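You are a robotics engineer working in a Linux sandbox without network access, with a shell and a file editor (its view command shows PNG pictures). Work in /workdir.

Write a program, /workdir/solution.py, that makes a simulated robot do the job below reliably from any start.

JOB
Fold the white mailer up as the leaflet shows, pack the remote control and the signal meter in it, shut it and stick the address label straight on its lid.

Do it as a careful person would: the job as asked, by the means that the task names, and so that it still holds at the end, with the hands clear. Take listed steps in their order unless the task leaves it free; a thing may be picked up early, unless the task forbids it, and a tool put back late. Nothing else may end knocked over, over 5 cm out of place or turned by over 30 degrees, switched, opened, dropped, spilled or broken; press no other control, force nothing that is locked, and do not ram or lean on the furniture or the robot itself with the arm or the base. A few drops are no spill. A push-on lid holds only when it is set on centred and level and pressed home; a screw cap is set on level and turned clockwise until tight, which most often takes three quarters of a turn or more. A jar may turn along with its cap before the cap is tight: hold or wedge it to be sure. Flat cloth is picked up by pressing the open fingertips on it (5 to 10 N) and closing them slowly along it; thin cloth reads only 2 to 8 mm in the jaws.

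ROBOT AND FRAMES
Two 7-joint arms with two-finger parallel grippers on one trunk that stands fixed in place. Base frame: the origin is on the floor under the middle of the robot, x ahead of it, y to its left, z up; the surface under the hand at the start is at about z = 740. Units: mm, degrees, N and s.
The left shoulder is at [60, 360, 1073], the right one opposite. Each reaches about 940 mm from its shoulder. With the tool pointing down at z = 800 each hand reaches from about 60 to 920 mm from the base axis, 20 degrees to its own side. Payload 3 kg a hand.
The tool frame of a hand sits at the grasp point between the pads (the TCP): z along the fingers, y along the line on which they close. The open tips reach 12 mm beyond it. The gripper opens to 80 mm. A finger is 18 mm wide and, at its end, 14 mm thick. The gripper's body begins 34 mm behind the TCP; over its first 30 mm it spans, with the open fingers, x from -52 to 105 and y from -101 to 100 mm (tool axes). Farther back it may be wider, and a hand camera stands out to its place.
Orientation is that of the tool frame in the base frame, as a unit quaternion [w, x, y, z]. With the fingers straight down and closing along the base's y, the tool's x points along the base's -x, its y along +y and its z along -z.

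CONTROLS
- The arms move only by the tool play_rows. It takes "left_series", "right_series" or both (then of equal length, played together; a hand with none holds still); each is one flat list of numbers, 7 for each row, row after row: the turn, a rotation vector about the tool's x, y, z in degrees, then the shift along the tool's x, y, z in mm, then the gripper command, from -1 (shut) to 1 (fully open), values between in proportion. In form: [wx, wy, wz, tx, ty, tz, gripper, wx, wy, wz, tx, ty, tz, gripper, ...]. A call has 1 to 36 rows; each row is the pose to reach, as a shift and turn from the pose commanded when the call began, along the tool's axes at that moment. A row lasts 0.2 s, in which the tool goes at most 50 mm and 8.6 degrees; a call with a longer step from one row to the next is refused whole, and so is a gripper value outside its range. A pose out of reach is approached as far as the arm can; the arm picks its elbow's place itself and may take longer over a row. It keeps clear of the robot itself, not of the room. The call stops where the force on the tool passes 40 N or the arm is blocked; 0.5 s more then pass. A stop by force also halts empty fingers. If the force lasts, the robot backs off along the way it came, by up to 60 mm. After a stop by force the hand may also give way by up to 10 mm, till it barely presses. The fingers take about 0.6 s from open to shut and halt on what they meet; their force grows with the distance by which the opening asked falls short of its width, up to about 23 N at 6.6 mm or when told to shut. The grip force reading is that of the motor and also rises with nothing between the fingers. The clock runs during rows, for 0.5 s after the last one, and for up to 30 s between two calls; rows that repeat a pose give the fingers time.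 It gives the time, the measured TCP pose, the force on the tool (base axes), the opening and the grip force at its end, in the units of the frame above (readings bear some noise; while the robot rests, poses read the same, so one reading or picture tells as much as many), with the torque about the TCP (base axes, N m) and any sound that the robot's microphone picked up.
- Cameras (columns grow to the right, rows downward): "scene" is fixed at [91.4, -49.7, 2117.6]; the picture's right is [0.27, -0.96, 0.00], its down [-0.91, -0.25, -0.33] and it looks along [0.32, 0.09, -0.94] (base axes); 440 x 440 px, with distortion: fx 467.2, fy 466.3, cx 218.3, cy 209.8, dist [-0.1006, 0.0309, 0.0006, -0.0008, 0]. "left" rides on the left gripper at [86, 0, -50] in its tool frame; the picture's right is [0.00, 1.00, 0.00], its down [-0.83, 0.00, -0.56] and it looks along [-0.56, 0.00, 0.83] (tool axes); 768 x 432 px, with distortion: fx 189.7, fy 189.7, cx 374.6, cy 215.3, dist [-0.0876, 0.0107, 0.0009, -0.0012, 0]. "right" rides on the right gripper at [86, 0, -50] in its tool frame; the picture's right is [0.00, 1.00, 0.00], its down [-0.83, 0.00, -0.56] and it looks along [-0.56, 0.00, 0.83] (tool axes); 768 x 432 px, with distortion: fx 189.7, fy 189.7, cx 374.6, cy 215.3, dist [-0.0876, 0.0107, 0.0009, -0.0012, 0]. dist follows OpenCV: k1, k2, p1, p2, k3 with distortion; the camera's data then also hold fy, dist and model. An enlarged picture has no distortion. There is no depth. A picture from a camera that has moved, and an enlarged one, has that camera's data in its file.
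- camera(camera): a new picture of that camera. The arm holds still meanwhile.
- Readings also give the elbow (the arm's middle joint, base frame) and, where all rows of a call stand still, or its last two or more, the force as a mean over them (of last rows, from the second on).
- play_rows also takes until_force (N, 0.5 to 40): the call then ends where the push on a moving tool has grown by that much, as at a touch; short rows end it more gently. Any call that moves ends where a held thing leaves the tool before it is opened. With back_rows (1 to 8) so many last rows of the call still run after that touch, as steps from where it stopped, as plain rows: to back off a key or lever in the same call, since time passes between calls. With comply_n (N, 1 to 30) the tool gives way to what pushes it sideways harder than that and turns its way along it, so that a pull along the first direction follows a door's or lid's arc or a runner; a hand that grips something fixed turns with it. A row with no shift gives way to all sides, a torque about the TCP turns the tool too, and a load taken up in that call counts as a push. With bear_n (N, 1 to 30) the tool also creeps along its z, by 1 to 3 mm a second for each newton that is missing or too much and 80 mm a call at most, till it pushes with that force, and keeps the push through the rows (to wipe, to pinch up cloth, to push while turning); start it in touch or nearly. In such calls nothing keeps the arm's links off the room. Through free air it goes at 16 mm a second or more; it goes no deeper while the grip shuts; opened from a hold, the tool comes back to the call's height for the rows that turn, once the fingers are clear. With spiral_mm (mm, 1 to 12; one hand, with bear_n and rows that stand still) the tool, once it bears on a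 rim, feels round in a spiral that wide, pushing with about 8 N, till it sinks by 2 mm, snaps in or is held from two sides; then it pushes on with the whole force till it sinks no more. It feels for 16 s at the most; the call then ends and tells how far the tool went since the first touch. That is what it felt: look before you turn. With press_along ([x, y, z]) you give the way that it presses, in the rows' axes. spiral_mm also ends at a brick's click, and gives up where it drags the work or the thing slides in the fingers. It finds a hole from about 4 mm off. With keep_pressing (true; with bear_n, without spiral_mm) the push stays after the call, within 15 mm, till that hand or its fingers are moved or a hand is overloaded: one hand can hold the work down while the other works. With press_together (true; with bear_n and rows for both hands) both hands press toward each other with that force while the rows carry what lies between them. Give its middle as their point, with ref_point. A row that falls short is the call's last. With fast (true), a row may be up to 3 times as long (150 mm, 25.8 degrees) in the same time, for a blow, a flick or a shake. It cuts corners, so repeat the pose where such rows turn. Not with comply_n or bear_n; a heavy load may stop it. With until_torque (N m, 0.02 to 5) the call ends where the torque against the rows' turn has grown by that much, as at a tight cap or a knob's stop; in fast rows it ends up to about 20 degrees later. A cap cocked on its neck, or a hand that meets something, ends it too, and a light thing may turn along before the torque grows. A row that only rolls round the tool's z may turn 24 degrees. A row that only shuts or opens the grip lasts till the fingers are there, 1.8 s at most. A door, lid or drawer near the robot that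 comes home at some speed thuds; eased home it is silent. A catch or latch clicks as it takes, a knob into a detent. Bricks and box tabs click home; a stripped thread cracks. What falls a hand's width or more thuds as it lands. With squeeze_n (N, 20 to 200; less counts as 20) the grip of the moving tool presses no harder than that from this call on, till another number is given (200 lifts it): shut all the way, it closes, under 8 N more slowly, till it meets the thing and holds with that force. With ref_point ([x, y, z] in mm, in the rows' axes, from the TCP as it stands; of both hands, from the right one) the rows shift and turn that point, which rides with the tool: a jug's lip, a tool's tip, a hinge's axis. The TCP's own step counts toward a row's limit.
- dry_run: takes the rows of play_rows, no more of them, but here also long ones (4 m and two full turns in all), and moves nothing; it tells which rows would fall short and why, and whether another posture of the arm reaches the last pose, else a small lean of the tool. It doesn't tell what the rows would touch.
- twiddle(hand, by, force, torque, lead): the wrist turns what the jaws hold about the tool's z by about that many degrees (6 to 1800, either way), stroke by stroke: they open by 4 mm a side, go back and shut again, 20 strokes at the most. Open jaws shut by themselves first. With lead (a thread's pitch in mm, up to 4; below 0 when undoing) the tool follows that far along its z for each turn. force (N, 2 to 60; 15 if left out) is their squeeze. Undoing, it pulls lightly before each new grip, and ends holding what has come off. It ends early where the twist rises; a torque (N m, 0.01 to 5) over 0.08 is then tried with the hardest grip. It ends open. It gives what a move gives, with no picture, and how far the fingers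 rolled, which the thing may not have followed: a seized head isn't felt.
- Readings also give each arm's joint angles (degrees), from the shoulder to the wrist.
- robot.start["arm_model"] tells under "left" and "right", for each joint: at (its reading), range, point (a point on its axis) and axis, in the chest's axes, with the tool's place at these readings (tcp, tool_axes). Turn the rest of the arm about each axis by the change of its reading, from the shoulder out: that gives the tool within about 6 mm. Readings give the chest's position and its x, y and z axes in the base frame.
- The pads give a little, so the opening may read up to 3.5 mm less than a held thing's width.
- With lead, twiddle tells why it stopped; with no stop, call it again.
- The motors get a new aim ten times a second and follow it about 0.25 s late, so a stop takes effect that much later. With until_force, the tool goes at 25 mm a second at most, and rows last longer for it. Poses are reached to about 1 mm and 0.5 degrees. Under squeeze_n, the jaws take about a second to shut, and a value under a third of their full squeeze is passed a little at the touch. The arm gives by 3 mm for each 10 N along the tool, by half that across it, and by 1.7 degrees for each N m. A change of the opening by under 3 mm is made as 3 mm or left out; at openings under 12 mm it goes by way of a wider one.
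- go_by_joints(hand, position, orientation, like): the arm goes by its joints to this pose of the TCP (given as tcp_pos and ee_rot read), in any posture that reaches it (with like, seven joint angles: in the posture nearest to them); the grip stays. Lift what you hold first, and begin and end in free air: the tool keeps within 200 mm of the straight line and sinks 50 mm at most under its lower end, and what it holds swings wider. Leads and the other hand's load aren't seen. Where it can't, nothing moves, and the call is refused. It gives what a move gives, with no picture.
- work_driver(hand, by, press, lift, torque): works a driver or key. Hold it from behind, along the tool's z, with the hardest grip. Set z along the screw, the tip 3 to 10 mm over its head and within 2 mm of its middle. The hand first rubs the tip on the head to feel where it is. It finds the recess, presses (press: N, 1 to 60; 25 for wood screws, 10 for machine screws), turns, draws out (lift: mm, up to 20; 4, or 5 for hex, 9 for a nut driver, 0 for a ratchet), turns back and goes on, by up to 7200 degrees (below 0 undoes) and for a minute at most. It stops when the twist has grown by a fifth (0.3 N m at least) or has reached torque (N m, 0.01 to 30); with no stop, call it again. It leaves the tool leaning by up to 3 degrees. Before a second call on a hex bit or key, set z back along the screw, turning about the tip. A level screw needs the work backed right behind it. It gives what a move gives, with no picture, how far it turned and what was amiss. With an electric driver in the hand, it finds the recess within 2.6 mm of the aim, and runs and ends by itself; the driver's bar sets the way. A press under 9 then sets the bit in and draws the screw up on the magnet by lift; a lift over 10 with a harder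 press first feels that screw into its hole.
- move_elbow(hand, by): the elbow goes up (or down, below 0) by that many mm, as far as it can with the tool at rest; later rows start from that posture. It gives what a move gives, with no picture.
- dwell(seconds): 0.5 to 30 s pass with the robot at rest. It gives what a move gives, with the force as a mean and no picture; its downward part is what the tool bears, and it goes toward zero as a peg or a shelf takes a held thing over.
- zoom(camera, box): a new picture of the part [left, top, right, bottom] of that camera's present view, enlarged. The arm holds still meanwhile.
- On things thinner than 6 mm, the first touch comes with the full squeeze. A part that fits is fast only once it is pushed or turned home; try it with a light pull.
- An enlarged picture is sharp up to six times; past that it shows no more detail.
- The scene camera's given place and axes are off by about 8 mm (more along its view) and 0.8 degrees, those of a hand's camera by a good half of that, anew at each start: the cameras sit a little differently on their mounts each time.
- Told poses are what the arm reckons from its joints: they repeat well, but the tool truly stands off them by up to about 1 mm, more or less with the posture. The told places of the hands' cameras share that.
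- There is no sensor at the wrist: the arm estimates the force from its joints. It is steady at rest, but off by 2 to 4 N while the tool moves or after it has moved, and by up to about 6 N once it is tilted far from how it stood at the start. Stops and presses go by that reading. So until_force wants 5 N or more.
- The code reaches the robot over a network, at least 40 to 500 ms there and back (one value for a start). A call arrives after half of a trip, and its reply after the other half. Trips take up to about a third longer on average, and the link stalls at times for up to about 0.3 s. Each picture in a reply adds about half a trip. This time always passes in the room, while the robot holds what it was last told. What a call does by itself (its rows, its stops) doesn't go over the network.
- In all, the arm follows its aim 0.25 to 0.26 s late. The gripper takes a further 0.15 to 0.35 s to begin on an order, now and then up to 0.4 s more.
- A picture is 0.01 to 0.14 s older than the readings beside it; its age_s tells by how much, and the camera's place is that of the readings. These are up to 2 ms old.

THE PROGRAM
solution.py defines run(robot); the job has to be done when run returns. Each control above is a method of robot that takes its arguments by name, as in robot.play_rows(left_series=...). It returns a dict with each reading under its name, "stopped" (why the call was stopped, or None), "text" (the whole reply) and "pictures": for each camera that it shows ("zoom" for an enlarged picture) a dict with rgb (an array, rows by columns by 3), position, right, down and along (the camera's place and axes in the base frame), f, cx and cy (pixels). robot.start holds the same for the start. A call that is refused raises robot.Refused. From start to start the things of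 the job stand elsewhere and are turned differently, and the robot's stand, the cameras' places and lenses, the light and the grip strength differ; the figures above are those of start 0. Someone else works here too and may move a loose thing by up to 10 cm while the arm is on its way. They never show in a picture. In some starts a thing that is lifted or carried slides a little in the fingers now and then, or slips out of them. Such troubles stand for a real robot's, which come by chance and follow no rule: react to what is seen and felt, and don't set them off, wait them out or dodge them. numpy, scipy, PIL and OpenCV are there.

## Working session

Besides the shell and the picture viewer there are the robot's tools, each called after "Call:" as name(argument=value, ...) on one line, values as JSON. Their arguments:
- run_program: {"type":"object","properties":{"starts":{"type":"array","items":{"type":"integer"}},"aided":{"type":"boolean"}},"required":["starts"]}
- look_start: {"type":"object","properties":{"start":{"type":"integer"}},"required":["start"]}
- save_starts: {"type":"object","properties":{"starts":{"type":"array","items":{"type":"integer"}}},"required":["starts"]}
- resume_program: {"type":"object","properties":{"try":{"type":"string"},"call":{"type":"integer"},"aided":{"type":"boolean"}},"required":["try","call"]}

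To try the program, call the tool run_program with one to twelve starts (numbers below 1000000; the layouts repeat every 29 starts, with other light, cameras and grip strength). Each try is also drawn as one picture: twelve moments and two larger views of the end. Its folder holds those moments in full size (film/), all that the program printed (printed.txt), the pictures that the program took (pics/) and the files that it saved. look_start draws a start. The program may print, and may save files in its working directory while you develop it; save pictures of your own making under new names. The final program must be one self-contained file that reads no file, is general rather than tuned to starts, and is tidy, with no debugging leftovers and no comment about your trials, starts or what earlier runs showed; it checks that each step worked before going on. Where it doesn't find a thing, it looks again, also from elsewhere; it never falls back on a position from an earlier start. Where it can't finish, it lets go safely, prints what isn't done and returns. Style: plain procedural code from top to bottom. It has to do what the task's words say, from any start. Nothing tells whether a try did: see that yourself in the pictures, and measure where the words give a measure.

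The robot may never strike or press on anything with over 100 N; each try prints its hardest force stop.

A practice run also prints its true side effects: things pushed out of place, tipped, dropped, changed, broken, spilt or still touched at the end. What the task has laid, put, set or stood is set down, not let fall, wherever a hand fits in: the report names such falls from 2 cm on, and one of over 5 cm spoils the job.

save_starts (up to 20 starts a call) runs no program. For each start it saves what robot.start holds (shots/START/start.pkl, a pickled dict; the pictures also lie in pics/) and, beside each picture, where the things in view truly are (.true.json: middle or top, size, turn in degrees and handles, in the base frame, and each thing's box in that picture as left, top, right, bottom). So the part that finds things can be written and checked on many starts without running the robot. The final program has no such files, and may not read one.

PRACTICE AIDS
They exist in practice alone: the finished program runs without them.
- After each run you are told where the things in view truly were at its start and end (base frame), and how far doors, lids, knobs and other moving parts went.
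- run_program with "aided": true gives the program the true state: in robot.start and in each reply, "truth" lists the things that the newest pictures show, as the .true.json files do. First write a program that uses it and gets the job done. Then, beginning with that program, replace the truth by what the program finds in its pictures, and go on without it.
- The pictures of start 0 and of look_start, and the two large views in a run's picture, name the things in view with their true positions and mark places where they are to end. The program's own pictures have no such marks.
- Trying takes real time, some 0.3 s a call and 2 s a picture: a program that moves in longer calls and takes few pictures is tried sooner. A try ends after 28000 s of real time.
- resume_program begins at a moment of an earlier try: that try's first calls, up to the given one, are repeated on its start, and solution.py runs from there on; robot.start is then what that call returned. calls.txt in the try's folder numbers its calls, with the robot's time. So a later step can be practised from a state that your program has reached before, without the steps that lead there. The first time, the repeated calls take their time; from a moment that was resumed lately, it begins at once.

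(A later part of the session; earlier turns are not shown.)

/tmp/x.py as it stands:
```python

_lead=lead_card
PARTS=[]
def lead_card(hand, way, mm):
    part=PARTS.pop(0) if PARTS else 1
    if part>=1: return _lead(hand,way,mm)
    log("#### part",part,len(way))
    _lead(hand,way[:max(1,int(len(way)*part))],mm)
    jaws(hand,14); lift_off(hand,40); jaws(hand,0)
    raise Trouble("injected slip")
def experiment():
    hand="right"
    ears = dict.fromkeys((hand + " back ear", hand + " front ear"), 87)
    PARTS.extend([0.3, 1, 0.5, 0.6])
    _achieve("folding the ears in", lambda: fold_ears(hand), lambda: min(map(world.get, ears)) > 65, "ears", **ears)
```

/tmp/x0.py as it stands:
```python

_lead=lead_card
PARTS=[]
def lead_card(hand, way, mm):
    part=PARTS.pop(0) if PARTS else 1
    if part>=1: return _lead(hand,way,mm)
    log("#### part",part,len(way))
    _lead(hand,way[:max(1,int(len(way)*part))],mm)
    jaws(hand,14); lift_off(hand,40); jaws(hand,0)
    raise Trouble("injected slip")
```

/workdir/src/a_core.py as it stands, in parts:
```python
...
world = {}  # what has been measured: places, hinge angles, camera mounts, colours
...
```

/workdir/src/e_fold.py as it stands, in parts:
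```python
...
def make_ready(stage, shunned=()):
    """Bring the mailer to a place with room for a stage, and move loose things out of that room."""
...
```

```bash
cd /workdir && grep -E "####|==|TROUBLE|Error|Trouble" runs/118_start158/log.txt | sed -E 's/q\[[^]]*\]//; s/ +/ /g' | cut -c1-230
```

```text
[259 0s] #### part 0.02
[270 560s] TROUBLE the left hand fell short of its aim experiment:2148 raise_back_wall:1296 go:170 move:165
[278 574s] == fit_box cpu 2.9 [460.2 151.2 -99.9] share 0.86 box err uv[0.7 0.4] yaw 0.1 (age 0) front=85 back=83/83 lid=-89/-89 tuck=70/66 lw=92/90 lfe=-14/-15 lbe=0/-24 rw=92/90 rfe=-15 rbe=5/-24
[278 574s] == floor 0.0 {'name': 'white mailer', 'centre': [460.0, 152.0, 741.0], 'size': [191.0, 103.0, 3.0], 'yaw': -100.0, 'tilt': 0, 'foot_top_z': [740.0, 743.0], 'n': 278}
[278 574s] #### part 0.2
[294 602s] TROUBLE injected slip experiment:2148 raise_back_wall:1299 lead_card:2143
[302 614s] == fit_box cpu 2.8 [ 460.4 150.7 -100. ] share 0.87 box err uv[0.2 0.5] yaw 0.0 (age 0) front=85 back=83/83 lid=-87/-87 tuck=70/66 lw=91/89 lfe=-15/-15 lbe=-22/-24 rw=92/90 rfe=-15 rbe=-22/-24
[302 614s] == floor 0.0 {'name': 'white mailer', 'centre': [460.0, 151.0, 742.0], 'size': [191.0, 103.0, 3.0], 'yaw': -100.0, 'tilt': 0, 'foot_top_z': [740.0, 743.0], 'n': 302}
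[302 614s] #### part 0.3
[318 643s] TROUBLE injected slip experiment:2148 raise_back_wall:1299 lead_card:2143
[326 654s] == fit_box cpu 3.0 [ 460.1 150.4 -100. ] share 0.89 box err uv[0.6 0.2] yaw -0.0 (age 0) front=84 back=83/83 lid=-89/-89 tuck=70/66 lw=90/87 lfe=-15/-15 lbe=-23/-24 rw=92/90 rfe=-15 rbe=-22/-24 rt=-4
[326 654s] == floor 0.0 {'name': 'white mailer', 'centre': [460.0, 151.0, 742.0], 'size': [191.0, 103.0, 3.0], 'yaw': -100.0, 'tilt': 0, 'foot_top_z': [740.0, 743.0], 'n': 326}
[326 654s] #### part 0.45
[342 686s] TROUBLE injected slip experiment:2148 raise_back_wall:1299 lead_card:2143
[350 697s] == fit_box cpu 2.9 [459.9 150.6 -99.7] share 0.88 box err uv[ 0.4 -0.1] yaw 0.3 (age 0) front=84 back=83/83 lid=-89/-89 tuck=69/66 lw=87/84 lfe=-14/-15 lbe=-23/-24 rw=92/90 rfe=-15 rbe=-23/-24 rt=-5
[350 697s] == floor 0.0 {'name': 'white mailer', 'centre': [460.0, 151.0, 741.0], 'size': [191.0, 103.0, 3.0], 'yaw': -100.0, 'tilt': 0, 'foot_top_z': [740.0, 743.0], 'n': 350}
[350 697s] #### part 0.6
[366 729s] TROUBLE injected slip experiment:2148 raise_back_wall:1299 lead_card:2143
[374 740s] == fit_box cpu 2.6 [459.7 150.6 -99.7] share 0.86 box err uv[ 0.4 -0.2] yaw 0.3 (age 0) front=84 back=83/83 lid=-89/-89 tuck=69/66 lw=85/82 lfe=-15/-15 lbe=-22/-24 rw=92/90 rfe=-15 rbe=-23/-24 rt=-4
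[374 740s] == floor 0.0 {'name': 'white mailer', 'centre': [460.0, 151.0, 742.0], 'size': [191.0, 103.0, 3.0], 'yaw': -100.0, 'tilt': 0, 'foot_top_z': [740.0, 743.0], 'n': 374}
[374 740s] #### part 1
[403 795s] == fit_box cpu 2.5 [460. 150.1 -99.7] share 0.89 box err uv[0.8 0.1] yaw 0.3 (age 0) front=84 back=83/83 lid=-80/-80 tuck=70/66 lw=93/90 lfe=-14/-15 lbe=-23/-24 lt=-4/0 rw=92/90 rfe=-15 rbe=-22/-24 rt=-5
[403 795s] == floor 0.0 {'name': 'white mailer', 'centre': [460.0, 151.0, 741.0], 'size': [191.0, 103.0, 3.0], 'yaw': -100.0, 'tilt': 0, 'foot_top_z': [740.0, 743.0], 'n': 403}
```

```bash
cd /workdir && python mk.py joints=1 resume=112_start158:5 exp=/tmp/x.py && tail -3 solution.py
```

```text
112_start158 call 288
    ears = dict.fromkeys((hand + " back ear", hand + " front ear"), 87)
    PARTS.extend([0.3, 1, 0.5, 0.6])
    _achieve("folding the ears in", lambda: fold_ears(hand), lambda: min(map(world.get, ears)) > 65, "ears", **ears)
```

Call:
resume_program(try="112_start158", call=288, aided=true)

```text
start 158: the program ran to its end; ended at 800 s after 134 calls; force stops 0; side effects: none; picture: runs/119_start158/film.png
truly, at the start (base frame, mm): white mailer middle [557.0, 58.0, 741.0], turned 117.0 degrees; remote control middle [345.0, 275.0, 748.0], turned -38.0 degrees; white mailer inside top [553.0, 56.0, 743.0], turned 117.0 degrees; signal meter middle [477.0, 367.0, 748.0], turned 39.0 degrees; address label middle [378.0, -199.0, 815.0], turned -104.0 degrees; white mailer right inner wall middle [471.0, 227.0, 741.0], turned to -0.0 degrees (shut 90.0, open 0.0); white mailer left lid wing middle [461.0, -109.0, 741.0], turned to 0.0 degrees (shut 90.0, open 0.0); white mailer left back ear middle [538.0,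 -81.0, 741.0], turned to 0.0 degrees (shut 90.0, open 0.0); white mailer lid middle [413.0, -15.0, 741.0], turned to -0.0 degrees (shut 90.0, open 0.0); white mailer back wall middle [484.0, 21.0, 741.0], turned to -0.0 degrees (shut 90.0, open 0.0); white mailer right wall top middle [485.0, 199.0, 741.0], turned to -0.0 degrees (shut 90.0, open 0.0); label feeder middle [418.0, -210.0, 777.0], turned -104.0 degrees; white mailer right outer wall middle [500.0, 170.0, 741.0], turned to -0.0 degrees (shut 90.0, open 0.0); white mailer right front ear middle [576.0, 196.0, 741.0], turned to -0.0 degrees (shut 90.0, open 0.0); white mailer left outer wall middle [613.0, -54.0, 741.0], turned to -0.0 degrees (shut 90.0, open 0.0); white mailer tuck flap middle [346.0, -49.0, 741.0], turned to -0.0 degrees (shut 90.0, open 0.0)
truly, at the end (base frame, mm): white mailer middle [496.0, 177.0, 741.0], turned -89.0 degrees; remote control middle [361.0, 440.0, 748.0], turned 7.0 degrees; white mailer inside top [500.0, 177.0, 743.0], turned -89.0 degrees; signal meter middle [539.0, 487.0, 748.0], turned 39.0 degrees; address label middle [378.0, -199.0, 815.0], turned -104.0 degrees; white mailer left lid wing middle [601.0, 263.0, 825.0], turned to 90.0 degrees (shut 90.0, open 0.0); white mailer right lid wing middle [605.0, 94.0, 825.0], turned to 89.3 degrees (shut 90.0, open 0.0); white mailer tuck flap middle [663.0, 180.0, 831.0], turned to 65.6 degrees (shut 90.0, open 0.0); white mailer left back ear middle [557.0, 291.0, 768.0], turned to -23.5 degrees (shut 90.0, open 0.0); white mailer lid middle [604.0, 179.0, 803.0], turned to -79.4 degrees (shut 90.0, open 0.0); white mailer right back ear middle [530.0, 84.0, 772.0], turned to 87.6 degrees (shut 90.0, open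 0.0); white mailer right front ear middle [466.0, 82.0, 771.0], turned to 84.6 degrees (shut 90.0, open 0.0); white mailer back wall middle [551.0, 178.0, 771.0], turned to 82.9 degrees (shut 90.0, open 0.0); white mailer right outer wall middle [498.0, 51.0, 742.0], turned to 0.8 degrees (shut 90.0, open 0.0); white mailer right wall top middle [499.0, 18.0, 742.0], turned to 0.0 degrees (shut 90.0, open 0.0); white mailer left outer wall middle [493.0, 302.0, 742.0], turned to 0.0 degrees (shut 90.0, open 0.0)
truly, parts that move: white mailer right inner wall turns from 90 (shut) to 0 (open) degrees: -0 at the start, -0.1 to -0 on the way, -0.1 at the end; white mailer left lid wing turns from 90 (shut) to 0 (open) degrees: 0 at the start, 0 to 90.1 on the way, 90 at the end; white mailer left back ear turns from 90 (shut) to 0 (open) degrees: 0 at the start, -23.5 to 0 on the way, -23.5 at the end; white mailer lid turns from 90 (shut) to 0 (open) degrees: -0 at the start, -79.6 to -0 on the way, -79.4 at the end; white mailer back wall turns from 90 (shut) to 0 (open) degrees: -0 at the start, -0 to 88.2 on the way, 82.9 at the end; white mailer right wall top turns from 90 (shut) to 0 (open) degrees: -0 at the start, -0.1 to -0 on the way, 0 at the end; white mailer right outer wall turns from 90 (shut) to 0 (open) degrees: -0 at the start, -0 to 0.9 on the way, 0.8 at the end; white mailer right front ear turns from 90 (shut) to 0 (open) degrees: -0 at the start, -14.9 to 142.2 on the way, 84.6 at the end
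Trouble: injected slip
Trouble: injected slip
Trouble: injected slip
step 0 calls 422 t 799.6
```

```bash
cd /workdir && grep -E "####|==|TROUBLE|Error|Trouble" runs/119_start158/log.txt | sed -E 's/q\[[^]]*\]//; s/ +/ /g' | cut -c1-230; cat /tmp/x0.py > /tmp/x.py; cat >> /tmp/x.py <<'EOF'
def experiment():
    world["front hand"]="right"; world["packed"]=["remote","meter"]
    PARTS.extend([0.85,0.05])
    make_ready("lid")
    world["front hand"]="left"
    PARTS.extend([0.25,0.6])
    make_ready("lid")
EOF
python mk.py joints=1 resume=109_start138:10 call=437 exp=/tmp/x.py
```

```text
[288 0s] == work_place cpu 0.5 ears [460.3 151.6 -99.9] -> [460.3 151.6 -99.9]
[299 564s] #### part 0.3 20
[303 571s] TROUBLE injected slip achieve:1873 <lambda>:2150 fold_ears:1331 lead_card:2145
[311 585s] == fit_box cpu 0.8 [460.8 152. -99.6] share 0.89 box err uv[ 0.1 -0.2] yaw 0.4 (age 0) front=85 back=83/83 lid=-79/-79 tuck=69/66 lw=92/90 lfe=-15/-15 lbe=-23/-24 rw=92/90 rfe=-15 rbe=23/16
[311 585s] == work_place cpu 0.5 ears [460.8 152. -99.6] -> [460.8 152. -99.6]
[331 635s] #### part 0.5 20
[335 642s] TROUBLE injected slip achieve:1873 <lambda>:2150 fold_ears:1331 lead_card:2145
[343 657s] == fit_box cpu 0.8 [459.7 151.2 -99.8] share 0.91 box err uv[ 0.9 -0.1] yaw 0.2 (age 0) front=89 back=82/82 lid=-79/-80 tuck=69/66 lw=93/90 lfe=-15/-15 lbe=-23/-24 lt=-4/-0 rw=92/89 rfe=39 rbe=90/88
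[343 657s] == work_place cpu 1.0 ears [459.7 151.2 -99.8] -> [494. 176. -90.]
[347 667s] == find cpu 0.5 meter True 0.00 [540. 440. 40.]
[348 667s] == relocate cpu 0.6 meter moved 1.2 [539. 439.4 39.2] meter err uv[ 1. -0.4] yaw 0.2 (age 0)
[350 669s] == find cpu 0.5 meter True 0.00 [540. 440. 40.]
[351 669s] == relocate cpu 0.5 meter moved 1.7 [539.2 440.9 39.1] meter err uv[2.1 0.7] yaw 0.1 (age 0)
[366 698s] == fit_box cpu 0.3 [460.3 151.5 -99.8] share 0.90 box err uv[0.4 0.4] yaw 0.2 (age 0) front=89 back=82/82 lid=-79/-80 tuck=69/66 lw=92/90 lfe=-15/-15 lbe=-23/-24 lt=-4/-0 rw=92/89 rfe=38 rbe=90/88
[366 698s] == work_place cpu 1.0 ears [460.3 151.5 -99.8] -> [494. 176. -90.]
[372 710s] #### part 0.6 4
[376 716s] TROUBLE injected slip make_ready:1172 drag:1140 lead_card:2145
[382 724s] == fit_box cpu 0.2 [475.6 163.8 -94.8] share 0.89 box err uv[ 0.3 -0.3] yaw 0.2 (age 0) front=92 back=80/80 lid=-80/-80 tuck=69/66 lw=93/90 lfe=-15/-15 lbe=-23/-24 lt=-4/-0 rw=92/89 rfe=39/37 rbe=90/88 rt=-4
[382 724s] == work_place cpu 1.0 ears [475.6 163.8 -94.8] -> [494. 176. -90.]
[397 747s] == fit_box cpu 0.3 [493.3 175.9 -89.9] share 0.92 box err uv[0.1 0.3] yaw 0.1 (age 0) front=92 back=80/80 lid=-80/-80 tuck=70/66 lw=93/90 lfe=-15 lbe=-23/-24 lt=-5/-0 rw=91/89 rfe=38/37 rbe=90/88 rt=-4
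[397 747s] == work_place cpu 0.6 ears [493.3 175.9 -89.9] -> [493.3 175.9 -89.9]
[422 800s] == fit_box cpu 0.9 [495.6 176.2 -88.9] share 0.90 box err uv[ 0.8 -0.4] yaw 0.1 (age 0) front=89 back=83/83 lid=-79/-79 tuck=70/66 lw=93/90 lfe=-15 lbe=-23/-24 lt=-5 rw=91/89 rfe=90/85 rbe=90/88
109_start138 call 437
```

Call:
resume_program(try="109_start138", call=437, aided=true)

```text
start 138: the program ran to its end; ended at 1197 s after 109 calls; force stops 0; side effects: none; picture: runs/120_start138/film.png
truly, at the start (base frame, mm): white mailer middle [451.0, -65.0, 741.0], turned -82.0 degrees; remote control middle [557.0, 352.0, 748.0], turned -95.0 degrees; white mailer inside top [455.0, -64.0, 743.0], turned -82.0 degrees; signal meter middle [555.0, 186.0, 748.0], turned -89.0 degrees; address label middle [482.0, -362.0, 815.0], turned -114.0 degrees; label feeder middle [520.0, -379.0, 777.0], turned -114.0 degrees; white mailer right back ear middle [546.0, -168.0, 741.0], turned to 0.0 degrees (shut 90.0, open 0.0); white mailer right inner wall middle [477.0, -253.0, 741.0], turned to 0.0 degrees (shut 90.0, open 0.0); white mailer right lid wing middle [625.0, -148.0, 741.0], turned to 0.0 degrees (shut 90.0, open 0.0); white mailer right wall top middle [472.0, -221.0, 741.0], turned to 0.0 degrees (shut 90.0, open 0.0); white mailer right outer wall middle [468.0, -189.0, 741.0], turned to -0.0 degrees (shut 90.0, open 0.0); white mailer left lid wing middle [596.0, 62.0, 741.0], turned to 0.0 degrees (shut 90.0, open 0.0); white mailer left inner wall middle [426.0, 124.0, 741.0], turned to -0.0 degrees (shut 90.0, open 0.0); white mailer left back ear middle [515.0, 60.0, 741.0], turned to 0.0 degrees (shut 90.0, open 0.0); white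 mailer back wall middle [532.0, -54.0, 741.0], turned to -0.0 degrees (shut 90.0, open 0.0); white mailer right front ear middle [388.0, -189.0, 741.0], turned to -0.0 degrees (shut 90.0, open 0.0)
truly, at the end (base frame, mm): white mailer middle [445.0, 74.0, 741.0], turned -180.0 degrees; remote control middle [448.0, 70.0, 751.0], turned -180.0 degrees; white mailer inside top [445.0, 70.0, 743.0], turned -180.0 degrees; signal meter middle [446.0, 71.0, 767.0], turned 180.0 degrees; address label middle [482.0, -362.0, 815.0], turned -114.0 degrees; white mailer tuck flap middle [446.0, -84.0, 839.0], turned to 65.4 degrees (shut 90.0, open 0.0); white mailer left lid wing middle [530.0, -25.0, 829.0], turned to 90.7 degrees (shut 90.0, open 0.0); white mailer lid middle [445.0, -28.0, 807.0], turned to -81.5 degrees (shut 90.0, open 0.0); white mailer left wall top middle [538.0, 74.0, 800.0], turned to 93.6 degrees (shut 90.0, open 0.0); white mailer right lid wing middle [361.0, -25.0, 829.0], turned to 90.1 degrees (shut 90.0, open 0.0); white mailer front wall middle [445.0, 125.0, 771.0], turned to 90.0 degrees (shut 90.0, open 0.0); white mailer left inner wall middle [534.0, 74.0, 771.0], turned to 85.7 degrees (shut 90.0, open 0.0); white mailer left outer wall middle [541.0, 74.0, 771.0], turned to 89.5 degrees (shut 90.0, open 0.0); white mailer right wall top middle [353.0, 74.0, 800.0], turned to 93.7 degrees (shut 90.0, open 0.0); white mailer back wall middle [445.0, 22.0, 771.0], turned to 89.6 degrees (shut 90.0, open 0.0); white mailer right inner wall middle [356.0, 74.0, 771.0], turned to 85.6 degrees (shut 90.0, open 0.0)
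truly, parts that move: white mailer right back ear turns from 90 (shut) to 0 (open) degrees: 0 at the start, -45.8 to 147.5 on the way, 89.4 at the end; white mailer right inner wall turns from 90 (shut) to 0 (open) degrees: 0 at the start, 0 to 111.2 on the way, 85.6 at the end; white mailer right lid wing turns from 90 (shut) to 0 (open) degrees: 0 at the start, 0 to 152.9 on the way, 90.1 at the end; white mailer right wall top turns from 90 (shut) to 0 (open) degrees: 0 at the start, -0.4 to 94 on the way, 93.7 at the end; white mailer right outer wall turns from 90 (shut) to 0 (open) degrees: -0 at the start, -0.3 to 90.5 on the way, 89.5 at the end; white mailer left lid wing turns from 90 (shut) to 0 (open) degrees: 0 at the start, 0 to 152.9 on the way, 90.7 at the end; white mailer left inner wall turns from 90 (shut) to 0 (open) degrees: -0 at the start, -0 to 109.8 on the way, 85.7 at the end; white mailer left back ear turns from 90 (shut) to 0 (open) degrees: 0 at the start, -45.8 to 147.7 on the way, 89.4 at the end
Trouble: injected slip
Trouble: injected slip
Trouble: injected slip
Trouble: injected slip
step 0 calls 546 t 1195.6
```

```bash
cd /workdir && grep -E "####|==|TROUBLE|Error|Trouble" runs/120_start138/log.txt | sed -E 's/q\[[^]]*\]//; s/ +/ /g' | cut -c1-130; python mk.py joints=1
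```

```text
[437 0s] == work_place cpu 0.3 lid [440.8 39.8 -90.1] -> [446. 24. 0.]
[443 981s] #### part 0.85 31
[447 993s] TROUBLE injected slip make_ready:1172 drag:1140 lead_card:2145
[453 1004s] == fit_box cpu 0.3 [412. 65.8 -81.3] share 0.07 box err uv[-41.9 31.6] yaw -67.3 (age 0) front=97/90 back=90/90 lid=-8
[463 1019s] == fit_box cpu 0.9 [444.8 25.1 -14.4] share 0.91 box err uv[-0.3 0. ] yaw -0.4 (age 0) front=93/90 back=90 lid=-81/-80
[463 1019s] == work_place cpu 0.2 lid [444.8 25.1 -14.4] -> [446. 24. 0.]
[469 1036s] #### part 0.05 5
[473 1042s] TROUBLE injected slip make_ready:1172 drag:1140 lead_card:2145
[479 1055s] == fit_box cpu 0.3 [444.9 23.7 -11.6] share 0.90 box err uv[-0.3 0.6] yaw 0.4 (age 0) front=93/90 back=90 lid=-80/-80 
[479 1055s] == work_place cpu 0.2 lid [444.9 23.7 -11.6] -> [444.9 23.7 -11.6]
[479 1055s] == work_place cpu 0.1 lid [444.9 23.7 348.4] -> [446. 72. 180.]
[485 1073s] #### part 0.25 57
[489 1082s] TROUBLE injected slip make_ready:1172 drag:1140 lead_card:2145
[495 1093s] == fit_box cpu 0.3 [470.7 6.6 -18.7] share 0.03 box err uv[37.9 4.8] yaw 34.3 (age 0) front=93/90 back=90 lid=-80/-80 
[505 1108s] == fit_box cpu 0.9 [443.2 34.3 -53. ] share 0.84 box err uv[-0.7 -0.5] yaw 0.0 (age 0) front=93 back=90 lid=-81/-80 tu
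[505 1108s] == work_place cpu 0.2 lid [443.2 34.3 307. ] -> [446. 72. 180.]
[511 1125s] #### part 0.6 43
[515 1137s] TROUBLE injected slip make_ready:1172 drag:1140 lead_card:2145
[521 1148s] == fit_box cpu 0.3 [466.3 9.3 -60.2] share 0.04 box err uv[24.1 47.3] yaw 66.8 (age 0) front=90 back=90/90 lid=-81/-81
[531 1162s] == fit_box cpu 0.9 [ 443.4 57.1 -126.8] share 0.79 box err uv[-0.3 0.3] yaw 0.2 (age 0) front=93 back=90 lid=-82/-81 t
[531 1162s] == work_place cpu 0.3 lid [443.4 57.1 233.2] -> [446. 72. 180.]
[546 1196s] == fit_box cpu 0.2 [445.4 74. 180.2] share 0.92 box err uv[-0.4 0. ] yaw 0.2 (age 0) front=93/90 back=90 lid=-82/-82 t
[546 1196s] == work_place cpu 0.2 lid [445.4 74. 180.2] -> [445.4 74. 180.2]
```

Call:
run_program(starts=[160,161,162,163,164,165,166,167,168,169], aided=true)

```text
start 160: the program ran to its end; ended at 1417 s after 653 calls; force stops 3, the hardest at 40 N; side effects: none; picture: runs/121_start160/film.png
truly, at the start (base frame, mm): white mailer middle [451.0, 2.0, 741.0], turned 169.0 degrees; remote control middle [366.0, 236.0, 748.0], turned 131.0 degrees; white mailer inside top [451.0, -2.0, 743.0], turned 169.0 degrees; signal meter middle [552.0, 160.0, 748.0], turned -10.0 degrees; address label middle [441.0, -396.0, 815.0], turned -114.0 degrees; white mailer left lid wing middle [526.0, -175.0, 741.0], turned to 0.0 degrees (shut 90.0, open 0.0); label feeder middle [479.0, -413.0, 777.0], turned -114.0 degrees; white mailer left back ear middle [550.0, -97.0, 741.0], turned to 0.0 degrees (shut 90.0, open 0.0); white mailer tuck flap middle [408.0, -230.0, 741.0], turned to -0.0 degrees (shut 90.0, open 0.0); white mailer lid middle [422.0, -156.0, 741.0], turned to -0.0 degrees (shut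 90.0, open 0.0); white mailer back wall middle [436.0, -78.0, 741.0], turned to -0.0 degrees (shut 90.0, open 0.0); white mailer left wall top middle [607.0, -27.0, 741.0], turned to -0.0 degrees (shut 90.0, open 0.0); white mailer left inner wall middle [638.0, -33.0, 741.0], turned to -0.0 degrees (shut 90.0, open 0.0); white mailer left outer wall middle [575.0, -21.0, 741.0], turned to -0.0 degrees (shut 90.0, open 0.0); white mailer right lid wing middle [318.0, -136.0, 741.0], turned to 0.0 degrees (shut 90.0, open 0.0); white mailer left front ear middle [579.0, 59.0, 741.0], turned to -0.0 degrees (shut 90.0, open 0.0)
truly, at the end (base frame, mm): white mailer middle [437.0, 32.0, 741.0], turned -90.0 degrees; remote control middle [275.0, 258.0, 748.0], turned 77.0 degrees; white mailer inside top [441.0, 32.0, 743.0], turned -90.0 degrees; signal meter middle [545.0, 391.0, 748.0], turned -10.0 degrees; address label middle [441.0, -396.0, 815.0], turned -114.0 degrees; white mailer right lid wing middle [534.0, -53.0, 831.0], turned to 90.0 degrees (shut 90.0, open 0.0); white mailer left lid wing middle [534.0, 116.0, 831.0], turned to 90.9 degrees (shut 90.0, open 0.0); white mailer tuck flap middle [592.0, 32.0, 845.0], turned to 66.7 degrees (shut 90.0, open 0.0); white mailer right wall top middle [437.0, -61.0, 800.0], turned to 93.9 degrees (shut 90.0, open 0.0); white mailer left wall top middle [436.0, 124.0, 800.0], turned to 94.0 degrees (shut 90.0, open 0.0); white mailer lid middle [538.0, 32.0, 810.0], turned to -78.3 degrees (shut 90.0, open 0.0); white mailer left back ear middle [466.0, 124.0, 770.0], turned to 89.4 degrees (shut 90.0, open 0.0); white mailer right outer wall middle [437.0, -64.0, 771.0], turned to 89.5 degrees (shut 90.0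, open 0.0); white mailer left outer wall middle [436.0, 128.0, 771.0], turned to 89.5 degrees (shut 90.0, open 0.0); white mailer right inner wall middle [437.0, -57.0, 771.0], turned to 85.3 degrees (shut 90.0, open 0.0); white mailer left inner wall middle [436.0, 121.0, 771.0], turned to 85.3 degrees (shut 90.0, open 0.0)
truly, parts that move: white mailer left lid wing turns from 90 (shut) to 0 (open) degrees: 0 at the start, 0 to 153 on the way, 90.9 at the end; white mailer left back ear turns from 90 (shut) to 0 (open) degrees: 0 at the start, -49.9 to 148.1 on the way, 89.4 at the end; white mailer tuck flap turns from 90 (shut) to 0 (open) degrees: -0 at the start, -0 to 114.5 on the way, 66.7 at the end; white mailer lid turns from 90 (shut) to 0 (open) degrees: -0 at the start, -140 to 0.1 on the way, -78.3 at the end; white mailer back wall turns from 90 (shut) to 0 (open) degrees: -0 at the start, -0 to 152.3 on the way, 89.3 at the end; white mailer left wall top turns from 90 (shut) to 0 (open) degrees: -0 at the start, -0.4 to 98.2 on the way, 94 at the end; white mailer left inner wall turns from 90 (shut) to 0 (open) degrees: -0 at the start, -0 to 109.5 on the way, 85.3 at the end; white mailer left outer wall turns from 90 (shut) to 0 (open) degrees: -0 at the start, -0 to 90.4 on the way, 89.5 at the end
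Trouble: a move was stopped: stopped in row 2 (left hand): the force on the tool passed its limit at 40 N (the readings are from after the stop); the commanded pose is now the measured one
Trouble: a move was stopped: stopped in row 2 (left hand): the force on the tool passed its limit at 40 N (the readings are from after the stop); the commanded pose is now the measured one
Trouble: a move was stopped: stopped in row 2 (left hand): the force on the tool passed its limit at 40 N (the readings are from after the stop); the commanded pose is now the measured one
Trouble: a flap slipped off the finger
Trouble: a flap slipped off the finger
Trouble: the remote was not between the fingers
Trouble: the remote was not between the fingers
Trouble: the remote was not between the fingers
Trouble: the remote was not between the fingers
Trouble: packing the remote failed
Not done: packing it, shutting it, labelling it
step 9 calls 653 t 1414.0

start 161: the program ran to its end; ended at 305 s after 176 calls; force stops 0; side effects: none; picture: runs/121_start161/film.png
truly, at the start (base frame, mm): white mailer middle [436.0, -111.0, 741.0], turned -92.0 degrees; remote control middle [578.0, 227.0, 748.0], turned 97.0 degrees; white mailer inside top [440.0, -111.0, 743.0], turned -92.0 degrees; signal meter middle [644.0, 380.0, 748.0], turned -121.0 degrees; address label middle [692.0, -338.0, 815.0], turned -89.0 degrees; white mailer left inner wall middle [443.0, 79.0, 741.0], turned to -0.0 degrees (shut 90.0, open 0.0); white mailer right back ear middle [511.0, -229.0, 741.0], turned to 0.0 degrees (shut 90.0, open 0.0); white mailer left wall top middle [442.0, 47.0, 741.0], turned to -0.0 degrees (shut 90.0, open 0.0); white mailer right lid wing middle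 [592.0, -223.0, 741.0], turned to 0.0 degrees (shut 90.0, open 0.0); white mailer right outer wall middle [431.0, -236.0, 741.0], turned to -0.0 degrees (shut 90.0, open 0.0); white mailer right wall top middle [430.0, -269.0, 741.0], turned to -0.0 degrees (shut 90.0, open 0.0); white mailer left back ear middle [520.0, 1.0, 741.0], turned to 0.0 degrees (shut 90.0, open 0.0); white mailer right inner wall middle [428.0, -301.0, 741.0], turned to 0.0 degrees (shut 90.0, open 0.0); white mailer left outer wall middle [441.0, 14.0, 741.0], turned to -0.0 degrees (shut 90.0, open 0.0); white mailer back wall middle [517.0, -114.0, 741.0], turned to -0.0 degrees (shut 90.0, open 0.0); white mailer left lid wing middle [600.0, -11.0, 741.0], turned to 0.0 degrees (shut 90.0, open 0.0)
truly, at the end (base frame, mm): white mailer middle [428.0, 55.0, 742.0], turned -90.0 degrees; remote control middle [576.0, 255.0, 748.0], turned 96.0 degrees; white mailer inside top [432.0, 55.0, 743.0], turned -90.0 degrees; signal meter middle [644.0, 380.0, 748.0], turned -121.0 degrees; address label middle [692.0, -338.0, 815.0], turned -89.0 degrees; white mailer right back ear middle [507.0, -60.0, 742.0], turned to 0.1 degrees (shut 90.0, open 0.0); white mailer left back ear middle [508.0, 170.0, 742.0], turned to 0.1 degrees (shut 90.0, open 0.0); white mailer right lid wing middle [588.0, -51.0, 742.0], turned to 0.1 degrees (shut 90.0, open 0.0); white mailer left lid wing middle [589.0, 161.0, 742.0], turned to 0.1 degrees (shut 90.0, open 0.0); white mailer left outer wall middle [428.0, 181.0, 742.0], turned to 0.0 degrees (shut 90.0, open 0.0); white mailer right outer wall middle [427.0, -70.0, 742.0], turned to 0.0 degrees (shut 90.0, open 0.0); white mailer left wall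 top middle [429.0, 214.0, 742.0], turned to 0.0 degrees (shut 90.0, open 0.0); white mailer right wall top middle [427.0, -103.0, 742.0], turned to 0.0 degrees (shut 90.0, open 0.0); white mailer tuck flap middle [649.0, 54.0, 765.0], turned to 65.0 degrees (shut 90.0, open 0.0); white mailer left inner wall middle [429.0, 246.0, 742.0], turned to 0.0 degrees (shut 90.0, open 0.0); white mailer right inner wall middle [427.0, -135.0, 742.0], turned to 0.0 degrees (shut 90.0, open 0.0)
truly, parts that move: white mailer left inner wall turns from 90 (shut) to 0 (open) degrees: -0 at the start, -0 to -0 on the way, 0 at the end; white mailer right back ear turns from 90 (shut) to 0 (open) degrees: 0 at the start, 0 to 0.1 on the way, 0.1 at the end; white mailer left wall top turns from 90 (shut) to 0 (open) degrees: -0 at the start, -0 to -0 on the way, 0 at the end; white mailer right lid wing turns from 90 (shut) to 0 (open) degrees: 0 at the start, 0 to 0.1 on the way, 0.1 at the end; white mailer right outer wall turns from 90 (shut) to 0 (open) degrees: -0 at the start, -0 to -0 on the way, 0 at the end; white mailer right wall top turns from 90 (shut) to 0 (open) degrees: -0 at the start, -0 to -0 on the way, 0 at the end; white mailer left back ear turns from 90 (shut) to 0 (open) degrees: 0 at the start, 0 to 0.1 on the way, 0.1 at the end; white mailer right inner wall turns from 90 (shut) to 0 (open) degrees: 0 at the start, 0 to 0 on the way, 0 at the end
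Trouble: the left hand fell short of its aim
Trouble: the left hand fell short of its aim
Trouble: the left hand fell short of its aim
Trouble: the left hand fell short of its aim
Trouble: creasing the wings failed
Not done: folding the mailer, packing it, shutting it, labelling it
step 3 calls 176 t 305.2

start 162: the program ran to its end; ended at 1066 s after 508 calls; force stops 0; side effects: none; picture: runs/121_start162/film.png
truly, at the start (base frame, mm): white mailer middle [493.0, 10.0, 741.0], turned -48.0 degrees; remote control middle [548.0, 283.0, 748.0], turned 178.0 degrees; white mailer inside top [495.0, 13.0, 743.0], turned -48.0 degrees; signal meter middle [491.0, 427.0, 748.0], turned 17.0 degrees; address label middle [666.0, -408.0, 815.0], turned -82.0 degrees; white mailer right inner wall middle [621.0, -131.0, 741.0], turned to -0.0 degrees (shut 90.0, open 0.0); white mailer right wall top middle [599.0, -107.0, 741.0], turned to -0.0 degrees (shut 90.0, open 0.0); white mailer right outer wall middle [577.0, -83.0, 741.0], turned to -0.0 degrees (shut 90.0, open 0.0); white mailer right front ear middle [511.0, -129.0, 741.0], turned to -0.0 degrees (shut 90.0, open 0.0); white mailer left lid wing middle [540.0, 196.0, 741.0], turned to 0.0 degrees (shut 90.0, open 0.0); white mailer right back ear middle [629.0, -22.0, 741.0], turned to 0.0 degrees (shut 90.0, open 0.0); white mailer left back ear middle [474.0, 148.0, 741.0], turned to 0.0 degrees (shut 90.0, open 0.0); label feeder middle [706.0, -402.0, 777.0], turned -82.0 degrees; white mailer left wall top middle [386.0, 127.0, 741.0], turned to -0.0 degrees (shut 90.0, open 0.0); white mailer left outer wall middle [408.0, 103.0, 741.0], turned to -0.0 degrees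 (shut 90.0, open 0.0); white mailer left inner wall middle [365.0, 151.0, 741.0], turned to -0.0 degrees (shut 90.0, open 0.0)
truly, at the end (base frame, mm): white mailer inside top [470.0, 17.0, 743.0], turned 0.0 degrees; signal meter middle [470.0, 19.0, 767.0], turned 179.0 degrees; address label middle [493.0, 13.0, 800.0], turned 1.0 degrees; white mailer lid middle [470.0, 13.0, 798.0], turned to 91.5 degrees (shut 90.0, open 0.0); white mailer back wall middle [470.0, 64.0, 771.0], turned to 91.1 degrees (shut 90.0, open 0.0); white mailer front wall middle [470.0, -39.0, 771.0], turned to 89.3 degrees (shut 90.0, open 0.0); white mailer right wall top middle [563.0, 13.0, 800.0], turned to 92.9 degrees (shut 90.0, open 0.0); white mailer tuck flap middle [470.0, -36.0, 770.0], turned to 88.1 degrees (shut 90.0, open 0.0); white mailer right front ear middle [563.0, -16.0, 770.0], turned to 89.4 degrees (shut 90.0, open 0.0); white mailer right lid wing middle [555.0, 15.0, 777.0], turned to 89.3 degrees (shut 90.0, open 0.0); white mailer right inner wall middle [559.0, 13.0, 771.0], turned to 86.4 degrees (shut 90.0, open 0.0); white mailer right outer wall middle [566.0, 13.0, 771.0], turned to 89.5 degrees (shut 90.0, open 0.0); white mailer left wall top middle [377.0, 12.0, 800.0], turned to 93.8 degrees (shut 90.0, open 0.0); white mailer left front ear middle [378.0, -17.0, 770.0], turned to 89.4 degrees (shut 90.0, open 0.0); white mailer left lid wing middle [386.0, 14.0, 777.0], turned to 90.6 degrees (shut 90.0, open 0.0); white mailer left inner wall middle [381.0, 12.0, 771.0], turned to 85.5 degrees (shut 90.0, open 0.0)
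truly, parts that move: white mailer right inner wall turns from 90 (shut) to 0 (open) degrees: -0 at the start, -0 to 111.9 on the way, 86.4 at the end; white mailer right wall top turns from 90 (shut) to 0 (open) degrees: -0 at the start, -0.4 to 93.1 on the way, 92.9 at the end; white mailer right outer wall turns from 90 (shut) to 0 (open) degrees: -0 at the start, -0.1 to 90.5 on the way, 89.5 at the end; white mailer right front ear turns from 90 (shut) to 0 (open) degrees: -0 at the start, -34.1 to 144 on the way, 89.4 at the end; white mailer left lid wing turns from 90 (shut) to 0 (open) degrees: 0 at the start, 0 to 152.9 on the way, 90.6 at the end; white mailer right back ear turns from 90 (shut) to 0 (open) degrees: 0 at the start, -48.7 to 148 on the way, 89.5 at the end; white mailer left back ear turns from 90 (shut) to 0 (open) degrees: 0 at the start, -49.5 to 148.3 on the way, 89.5 at the end; white mailer left wall top turns from 90 (shut) to 0 (open) degrees: -0 at the start, -0.4 to 98.2 on the way, 93.8 at the end
The mailer is folded, packed, shut and labelled.
step 14 calls 508 t 1065.0

start 163: the program ran to its end; ended at 1212 s after 523 calls; force stops 0; side effects: none; picture: runs/121_start163/film.png
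truly, at the start (base frame, mm): white mailer middle [377.0, 101.0, 741.0], turned -94.0 degrees; remote control middle [432.0, 408.0, 748.0], turned 112.0 degrees; white mailer inside top [381.0, 100.0, 743.0], turned -94.0 degrees; signal meter middle [566.0, 459.0, 748.0], turned 159.0 degrees; address label middle [545.0, -353.0, 815.0], turned -91.0 degrees; white mailer right back ear middle [450.0, -19.0, 741.0], turned to 0.0 degrees (shut 90.0, open 0.0); white mailer right lid wing middle [531.0, -15.0, 741.0], turned to 0.0 degrees (shut 90.0, open 0.0); white mailer right wall top middle [367.0, -57.0, 741.0], turned to -0.0 degrees (shut 90.0, open 0.0); white mailer right outer wall middle [370.0, -25.0, 741.0], turned to -0.0 degrees (shut 90.0, open 0.0); white mailer right inner wall middle [365.0, -89.0, 741.0], turned to -0.0 degrees (shut 90.0, open 0.0); white mailer back wall middle [458.0, 96.0, 741.0], turned to -0.0 degrees (shut 90.0, open 0.0); white mailer lid middle [538.0, 91.0, 741.0], turned to -0.0 degrees (shut 90.0, open 0.0); white mailer tuck flap middle [613.0, 86.0, 741.0], turned to -0.0 degrees (shut 90.0, open 0.0); white mailer right front ear middle [291.0, -9.0, 741.0], turned to -0.0 degrees (shut 90.0, open 0.0); white mailer front wall middle [297.0, 106.0, 741.0], turned to 0.0 degrees (shut 90.0, open 0.0); white mailer left inner wall middle [389.0, 291.0, 741.0], turned to -0.0 degrees (shut 90.0, open 0.0)
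truly, at the end (base frame, mm): white mailer middle [449.0, 11.0, 741.0], turned -1.0 degrees; white mailer inside top [449.0, 15.0, 743.0], turned -1.0 degrees; signal meter middle [448.0, 11.0, 767.0], turned 179.0 degrees; address label middle [472.0, 11.0, 800.0], turned -1.0 degrees; white mailer lid middle [449.0, 12.0, 798.0], turned to 91.5 degrees (shut 90.0, open 0.0); white mailer back wall middle [450.0, 62.0, 771.0], turned to 91.1 degrees (shut 90.0, open 0.0); white mailer right wall top middle [542.0, 10.0, 800.0], turned to 92.7 degrees (shut 90.0, open 0.0); white mailer front wall middle [448.0, -41.0, 771.0], turned to 89.3 degrees (shut 90.0, open 0.0); white mailer tuck flap middle [448.0, -38.0, 770.0], turned to 88.1 degrees (shut 90.0, open 0.0); white mailer right back ear middle [542.0, 39.0, 769.0], turned to 89.5 degrees (shut 90.0, open 0.0); white mailer right lid wing middle [533.0, 11.0, 777.0], turned to 90.3 degrees (shut 90.0, open 0.0); white mailer right inner wall middle [538.0, 10.0, 772.0], turned to 86.6 degrees (shut 90.0, open 0.0); white mailer left wall top middle [356.0, 12.0, 800.0], turned to 93.8 degrees (shut 90.0, open 0.0); white mailer right outer wall middle [545.0, 10.0, 771.0], turned to 89.5 degrees (shut 90.0, open 0.0); white mailer left lid wing middle [365.0, 14.0, 777.0], turned to 89.9 degrees (shut 90.0, open 0.0); white mailer left front ear middle [356.0, -17.0, 770.0], turned to 89.4 degrees (shut 90.0, open 0.0)
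truly, parts that move: white mailer right back ear turns from 90 (shut) to 0 (open) degrees: 0 at the start, -43.5 to 148.1 on the way, 89.5 at the end; white mailer right lid wing turns from 90 (shut) to 0 (open) degrees: 0 at the start, 0 to 152.8 on the way, 90.3 at the end; white mailer right wall top turns from 90 (shut) to 0 (open) degrees: -0 at the start, -0.4 to 92.9 on the way, 92.7 at the end; white mailer right outer wall turns from 90 (shut) to 0 (open) degrees: -0 at the start, -0.1 to 90.5 on the way, 89.5 at the end; white mailer right inner wall turns from 90 (shut) to 0 (open) degrees: -0 at the start, -0 to 111.7 on the way, 86.6 at the end; white mailer back wall turns from 90 (shut) to 0 (open) degrees: -0 at the start, -0 to 150.6 on the way, 91.1 at the end; white mailer lid turns from 90 (shut) to 0 (open) degrees: -0 at the start, -140 to 91.5 on the way, 91.5 at the end; white mailer tuck flap turns from 90 (shut) to 0 (open) degrees: -0 at the start, -0 to 114.4 on the way, 88.1 at the end
The mailer is folded, packed, shut and labelled.
step 14 calls 523 t 1209.6

start 164: the program ran to its end; ended at 1279 s after 647 calls; force stops 0; side effects: none; picture: runs/121_start164/film.png
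truly, at the start (base frame, mm): white mailer middle [450.0, -75.0, 741.0], turned -77.0 degrees; remote control middle [504.0, 194.0, 748.0], turned 137.0 degrees; white mailer inside top [454.0, -74.0, 743.0], turned -77.0 degrees; signal meter middle [346.0, 265.0, 748.0], turned 107.0 degrees; address label middle [542.0, -364.0, 815.0], turned -119.0 degrees; label feeder middle [578.0, -384.0, 777.0], turned -119.0 degrees; white mailer right inner wall middle [492.0, -260.0, 741.0], turned to -0.0 degrees (shut 90.0, open 0.0); white mailer right wall top middle [485.0, -229.0, 741.0], turned to -0.0 degrees (shut 90.0, open 0.0); white mailer right back ear middle [553.0, -169.0, 741.0], turned to 0.0 degrees (shut 90.0, open 0.0); white mailer right outer wall middle [478.0, -197.0, 741.0], turned to -0.0 degrees (shut 90.0, open 0.0); white mailer right lid wing middle [630.0, -143.0, 741.0], turned to 0.0 degrees (shut 90.0, open 0.0); white mailer right front ear middle [398.0, -204.0, 741.0], turned to -0.0 degrees (shut 90.0, open 0.0); white mailer back wall middle [530.0, -57.0, 741.0], turned to -0.0 degrees (shut 90.0, open 0.0); white mailer left lid wing middle [584.0, 64.0, 741.0], turned to 0.0 degrees (shut 90.0, open 0.0); white mailer lid middle [607.0, -40.0, 741.0], turned to -0.0 degrees (shut 90.0, open 0.0); white mailer left back ear middle [503.0, 55.0, 741.0], turned to 0.0 degrees (shut 90.0, open 0.0)
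truly, at the end (base frame, mm): signal meter middle [447.0, 19.0, 767.0], turned 179.0 degrees; address label middle [471.0, 16.0, 800.0], turned -1.0 degrees; white mailer lid middle [449.0, 16.0, 798.0], turned to 91.5 degrees (shut 90.0, open 0.0); white mailer back wall middle [449.0, 67.0, 771.0], turned to 91.1 degrees (shut 90.0, open 0.0); white mailer front wall middle [448.0, -36.0, 771.0], turned to 89.3 degrees (shut 90.0, open 0.0); white mailer right wall top middle [541.0, 15.0, 800.0], turned to 92.5 degrees (shut 90.0, open 0.0); white mailer tuck flap middle [448.0, -33.0, 770.0], turned to 88.1 degrees (shut 90.0, open 0.0); white mailer right lid wing middle [533.0, 16.0, 777.0], turned to 89.8 degrees (shut 90.0, open 0.0); white mailer right inner wall middle [537.0, 15.0, 772.0], turned to 86.8 degrees (shut 90.0, open 0.0); white mailer left wall top middle [356.0, 17.0, 800.0], turned to 93.5 degrees (shut 90.0, open 0.0); white mailer right outer wall middle [545.0, 15.0, 771.0], turned to 89.5 degrees (shut 90.0, open 0.0); white mailer left front ear middle [356.0, -12.0, 770.0], turned to 89.4 degrees (shut 90.0, open 0.0); white mailer left lid wing middle [364.0, 18.0, 777.0], turned to 90.5 degrees (shut 90.0, open 0.0); white mailer left inner wall middle [360.0, 17.0, 771.0], turned to 85.8 degrees (shut 90.0, open 0.0); white mailer left outer wall middle [353.0, 17.0, 771.0], turned to 89.5 degrees (shut 90.0, open 0.0); label feeder middle [578.0, -384.0, 777.0], turned -119.0 degrees
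truly, parts that move: white mailer right inner wall turns from 90 (shut) to 0 (open) degrees: -0 at the start, -0 to 111.5 on the way, 86.8 at the end; white mailer right wall top turns from 90 (shut) to 0 (open) degrees: -0 at the start, -0.5 to 92.8 on the way, 92.5 at the end; white mailer right back ear turns from 90 (shut) to 0 (open) degrees: 0 at the start, -41.2 to 147.4 on the way, 89.5 at the end; white mailer right outer wall turns from 90 (shut) to 0 (open) degrees: -0 at the start, -1.3 to 90.5 on the way, 89.5 at the end; white mailer right lid wing turns from 90 (shut) to 0 (open) degrees: 0 at the start, 0 to 152 on the way, 89.8 at the end; white mailer right front ear turns from 90 (shut) to 0 (open) degrees: -0 at the start, -36 to 144.6 on the way, 89.4 at the end; white mailer back wall turns from 90 (shut) to 0 (open) degrees: -0 at the start, -0 to 150 on the way, 91.1 at the end; white mailer left lid wing turns from 90 (shut) to 0 (open) degrees: 0 at the start, 0 to 153 on the way, 90.5 at the end
Trouble: a flap slipped off the finger
Trouble: a flap slipped off the finger
The mailer is folded, packed, shut and labelled.
step 14 calls 647 t 1278.5

start 165: the program ran to its end; ended at 1244 s after 612 calls; force stops 4, the hardest at 45 N; side effects: none; picture: runs/121_start165/film.png
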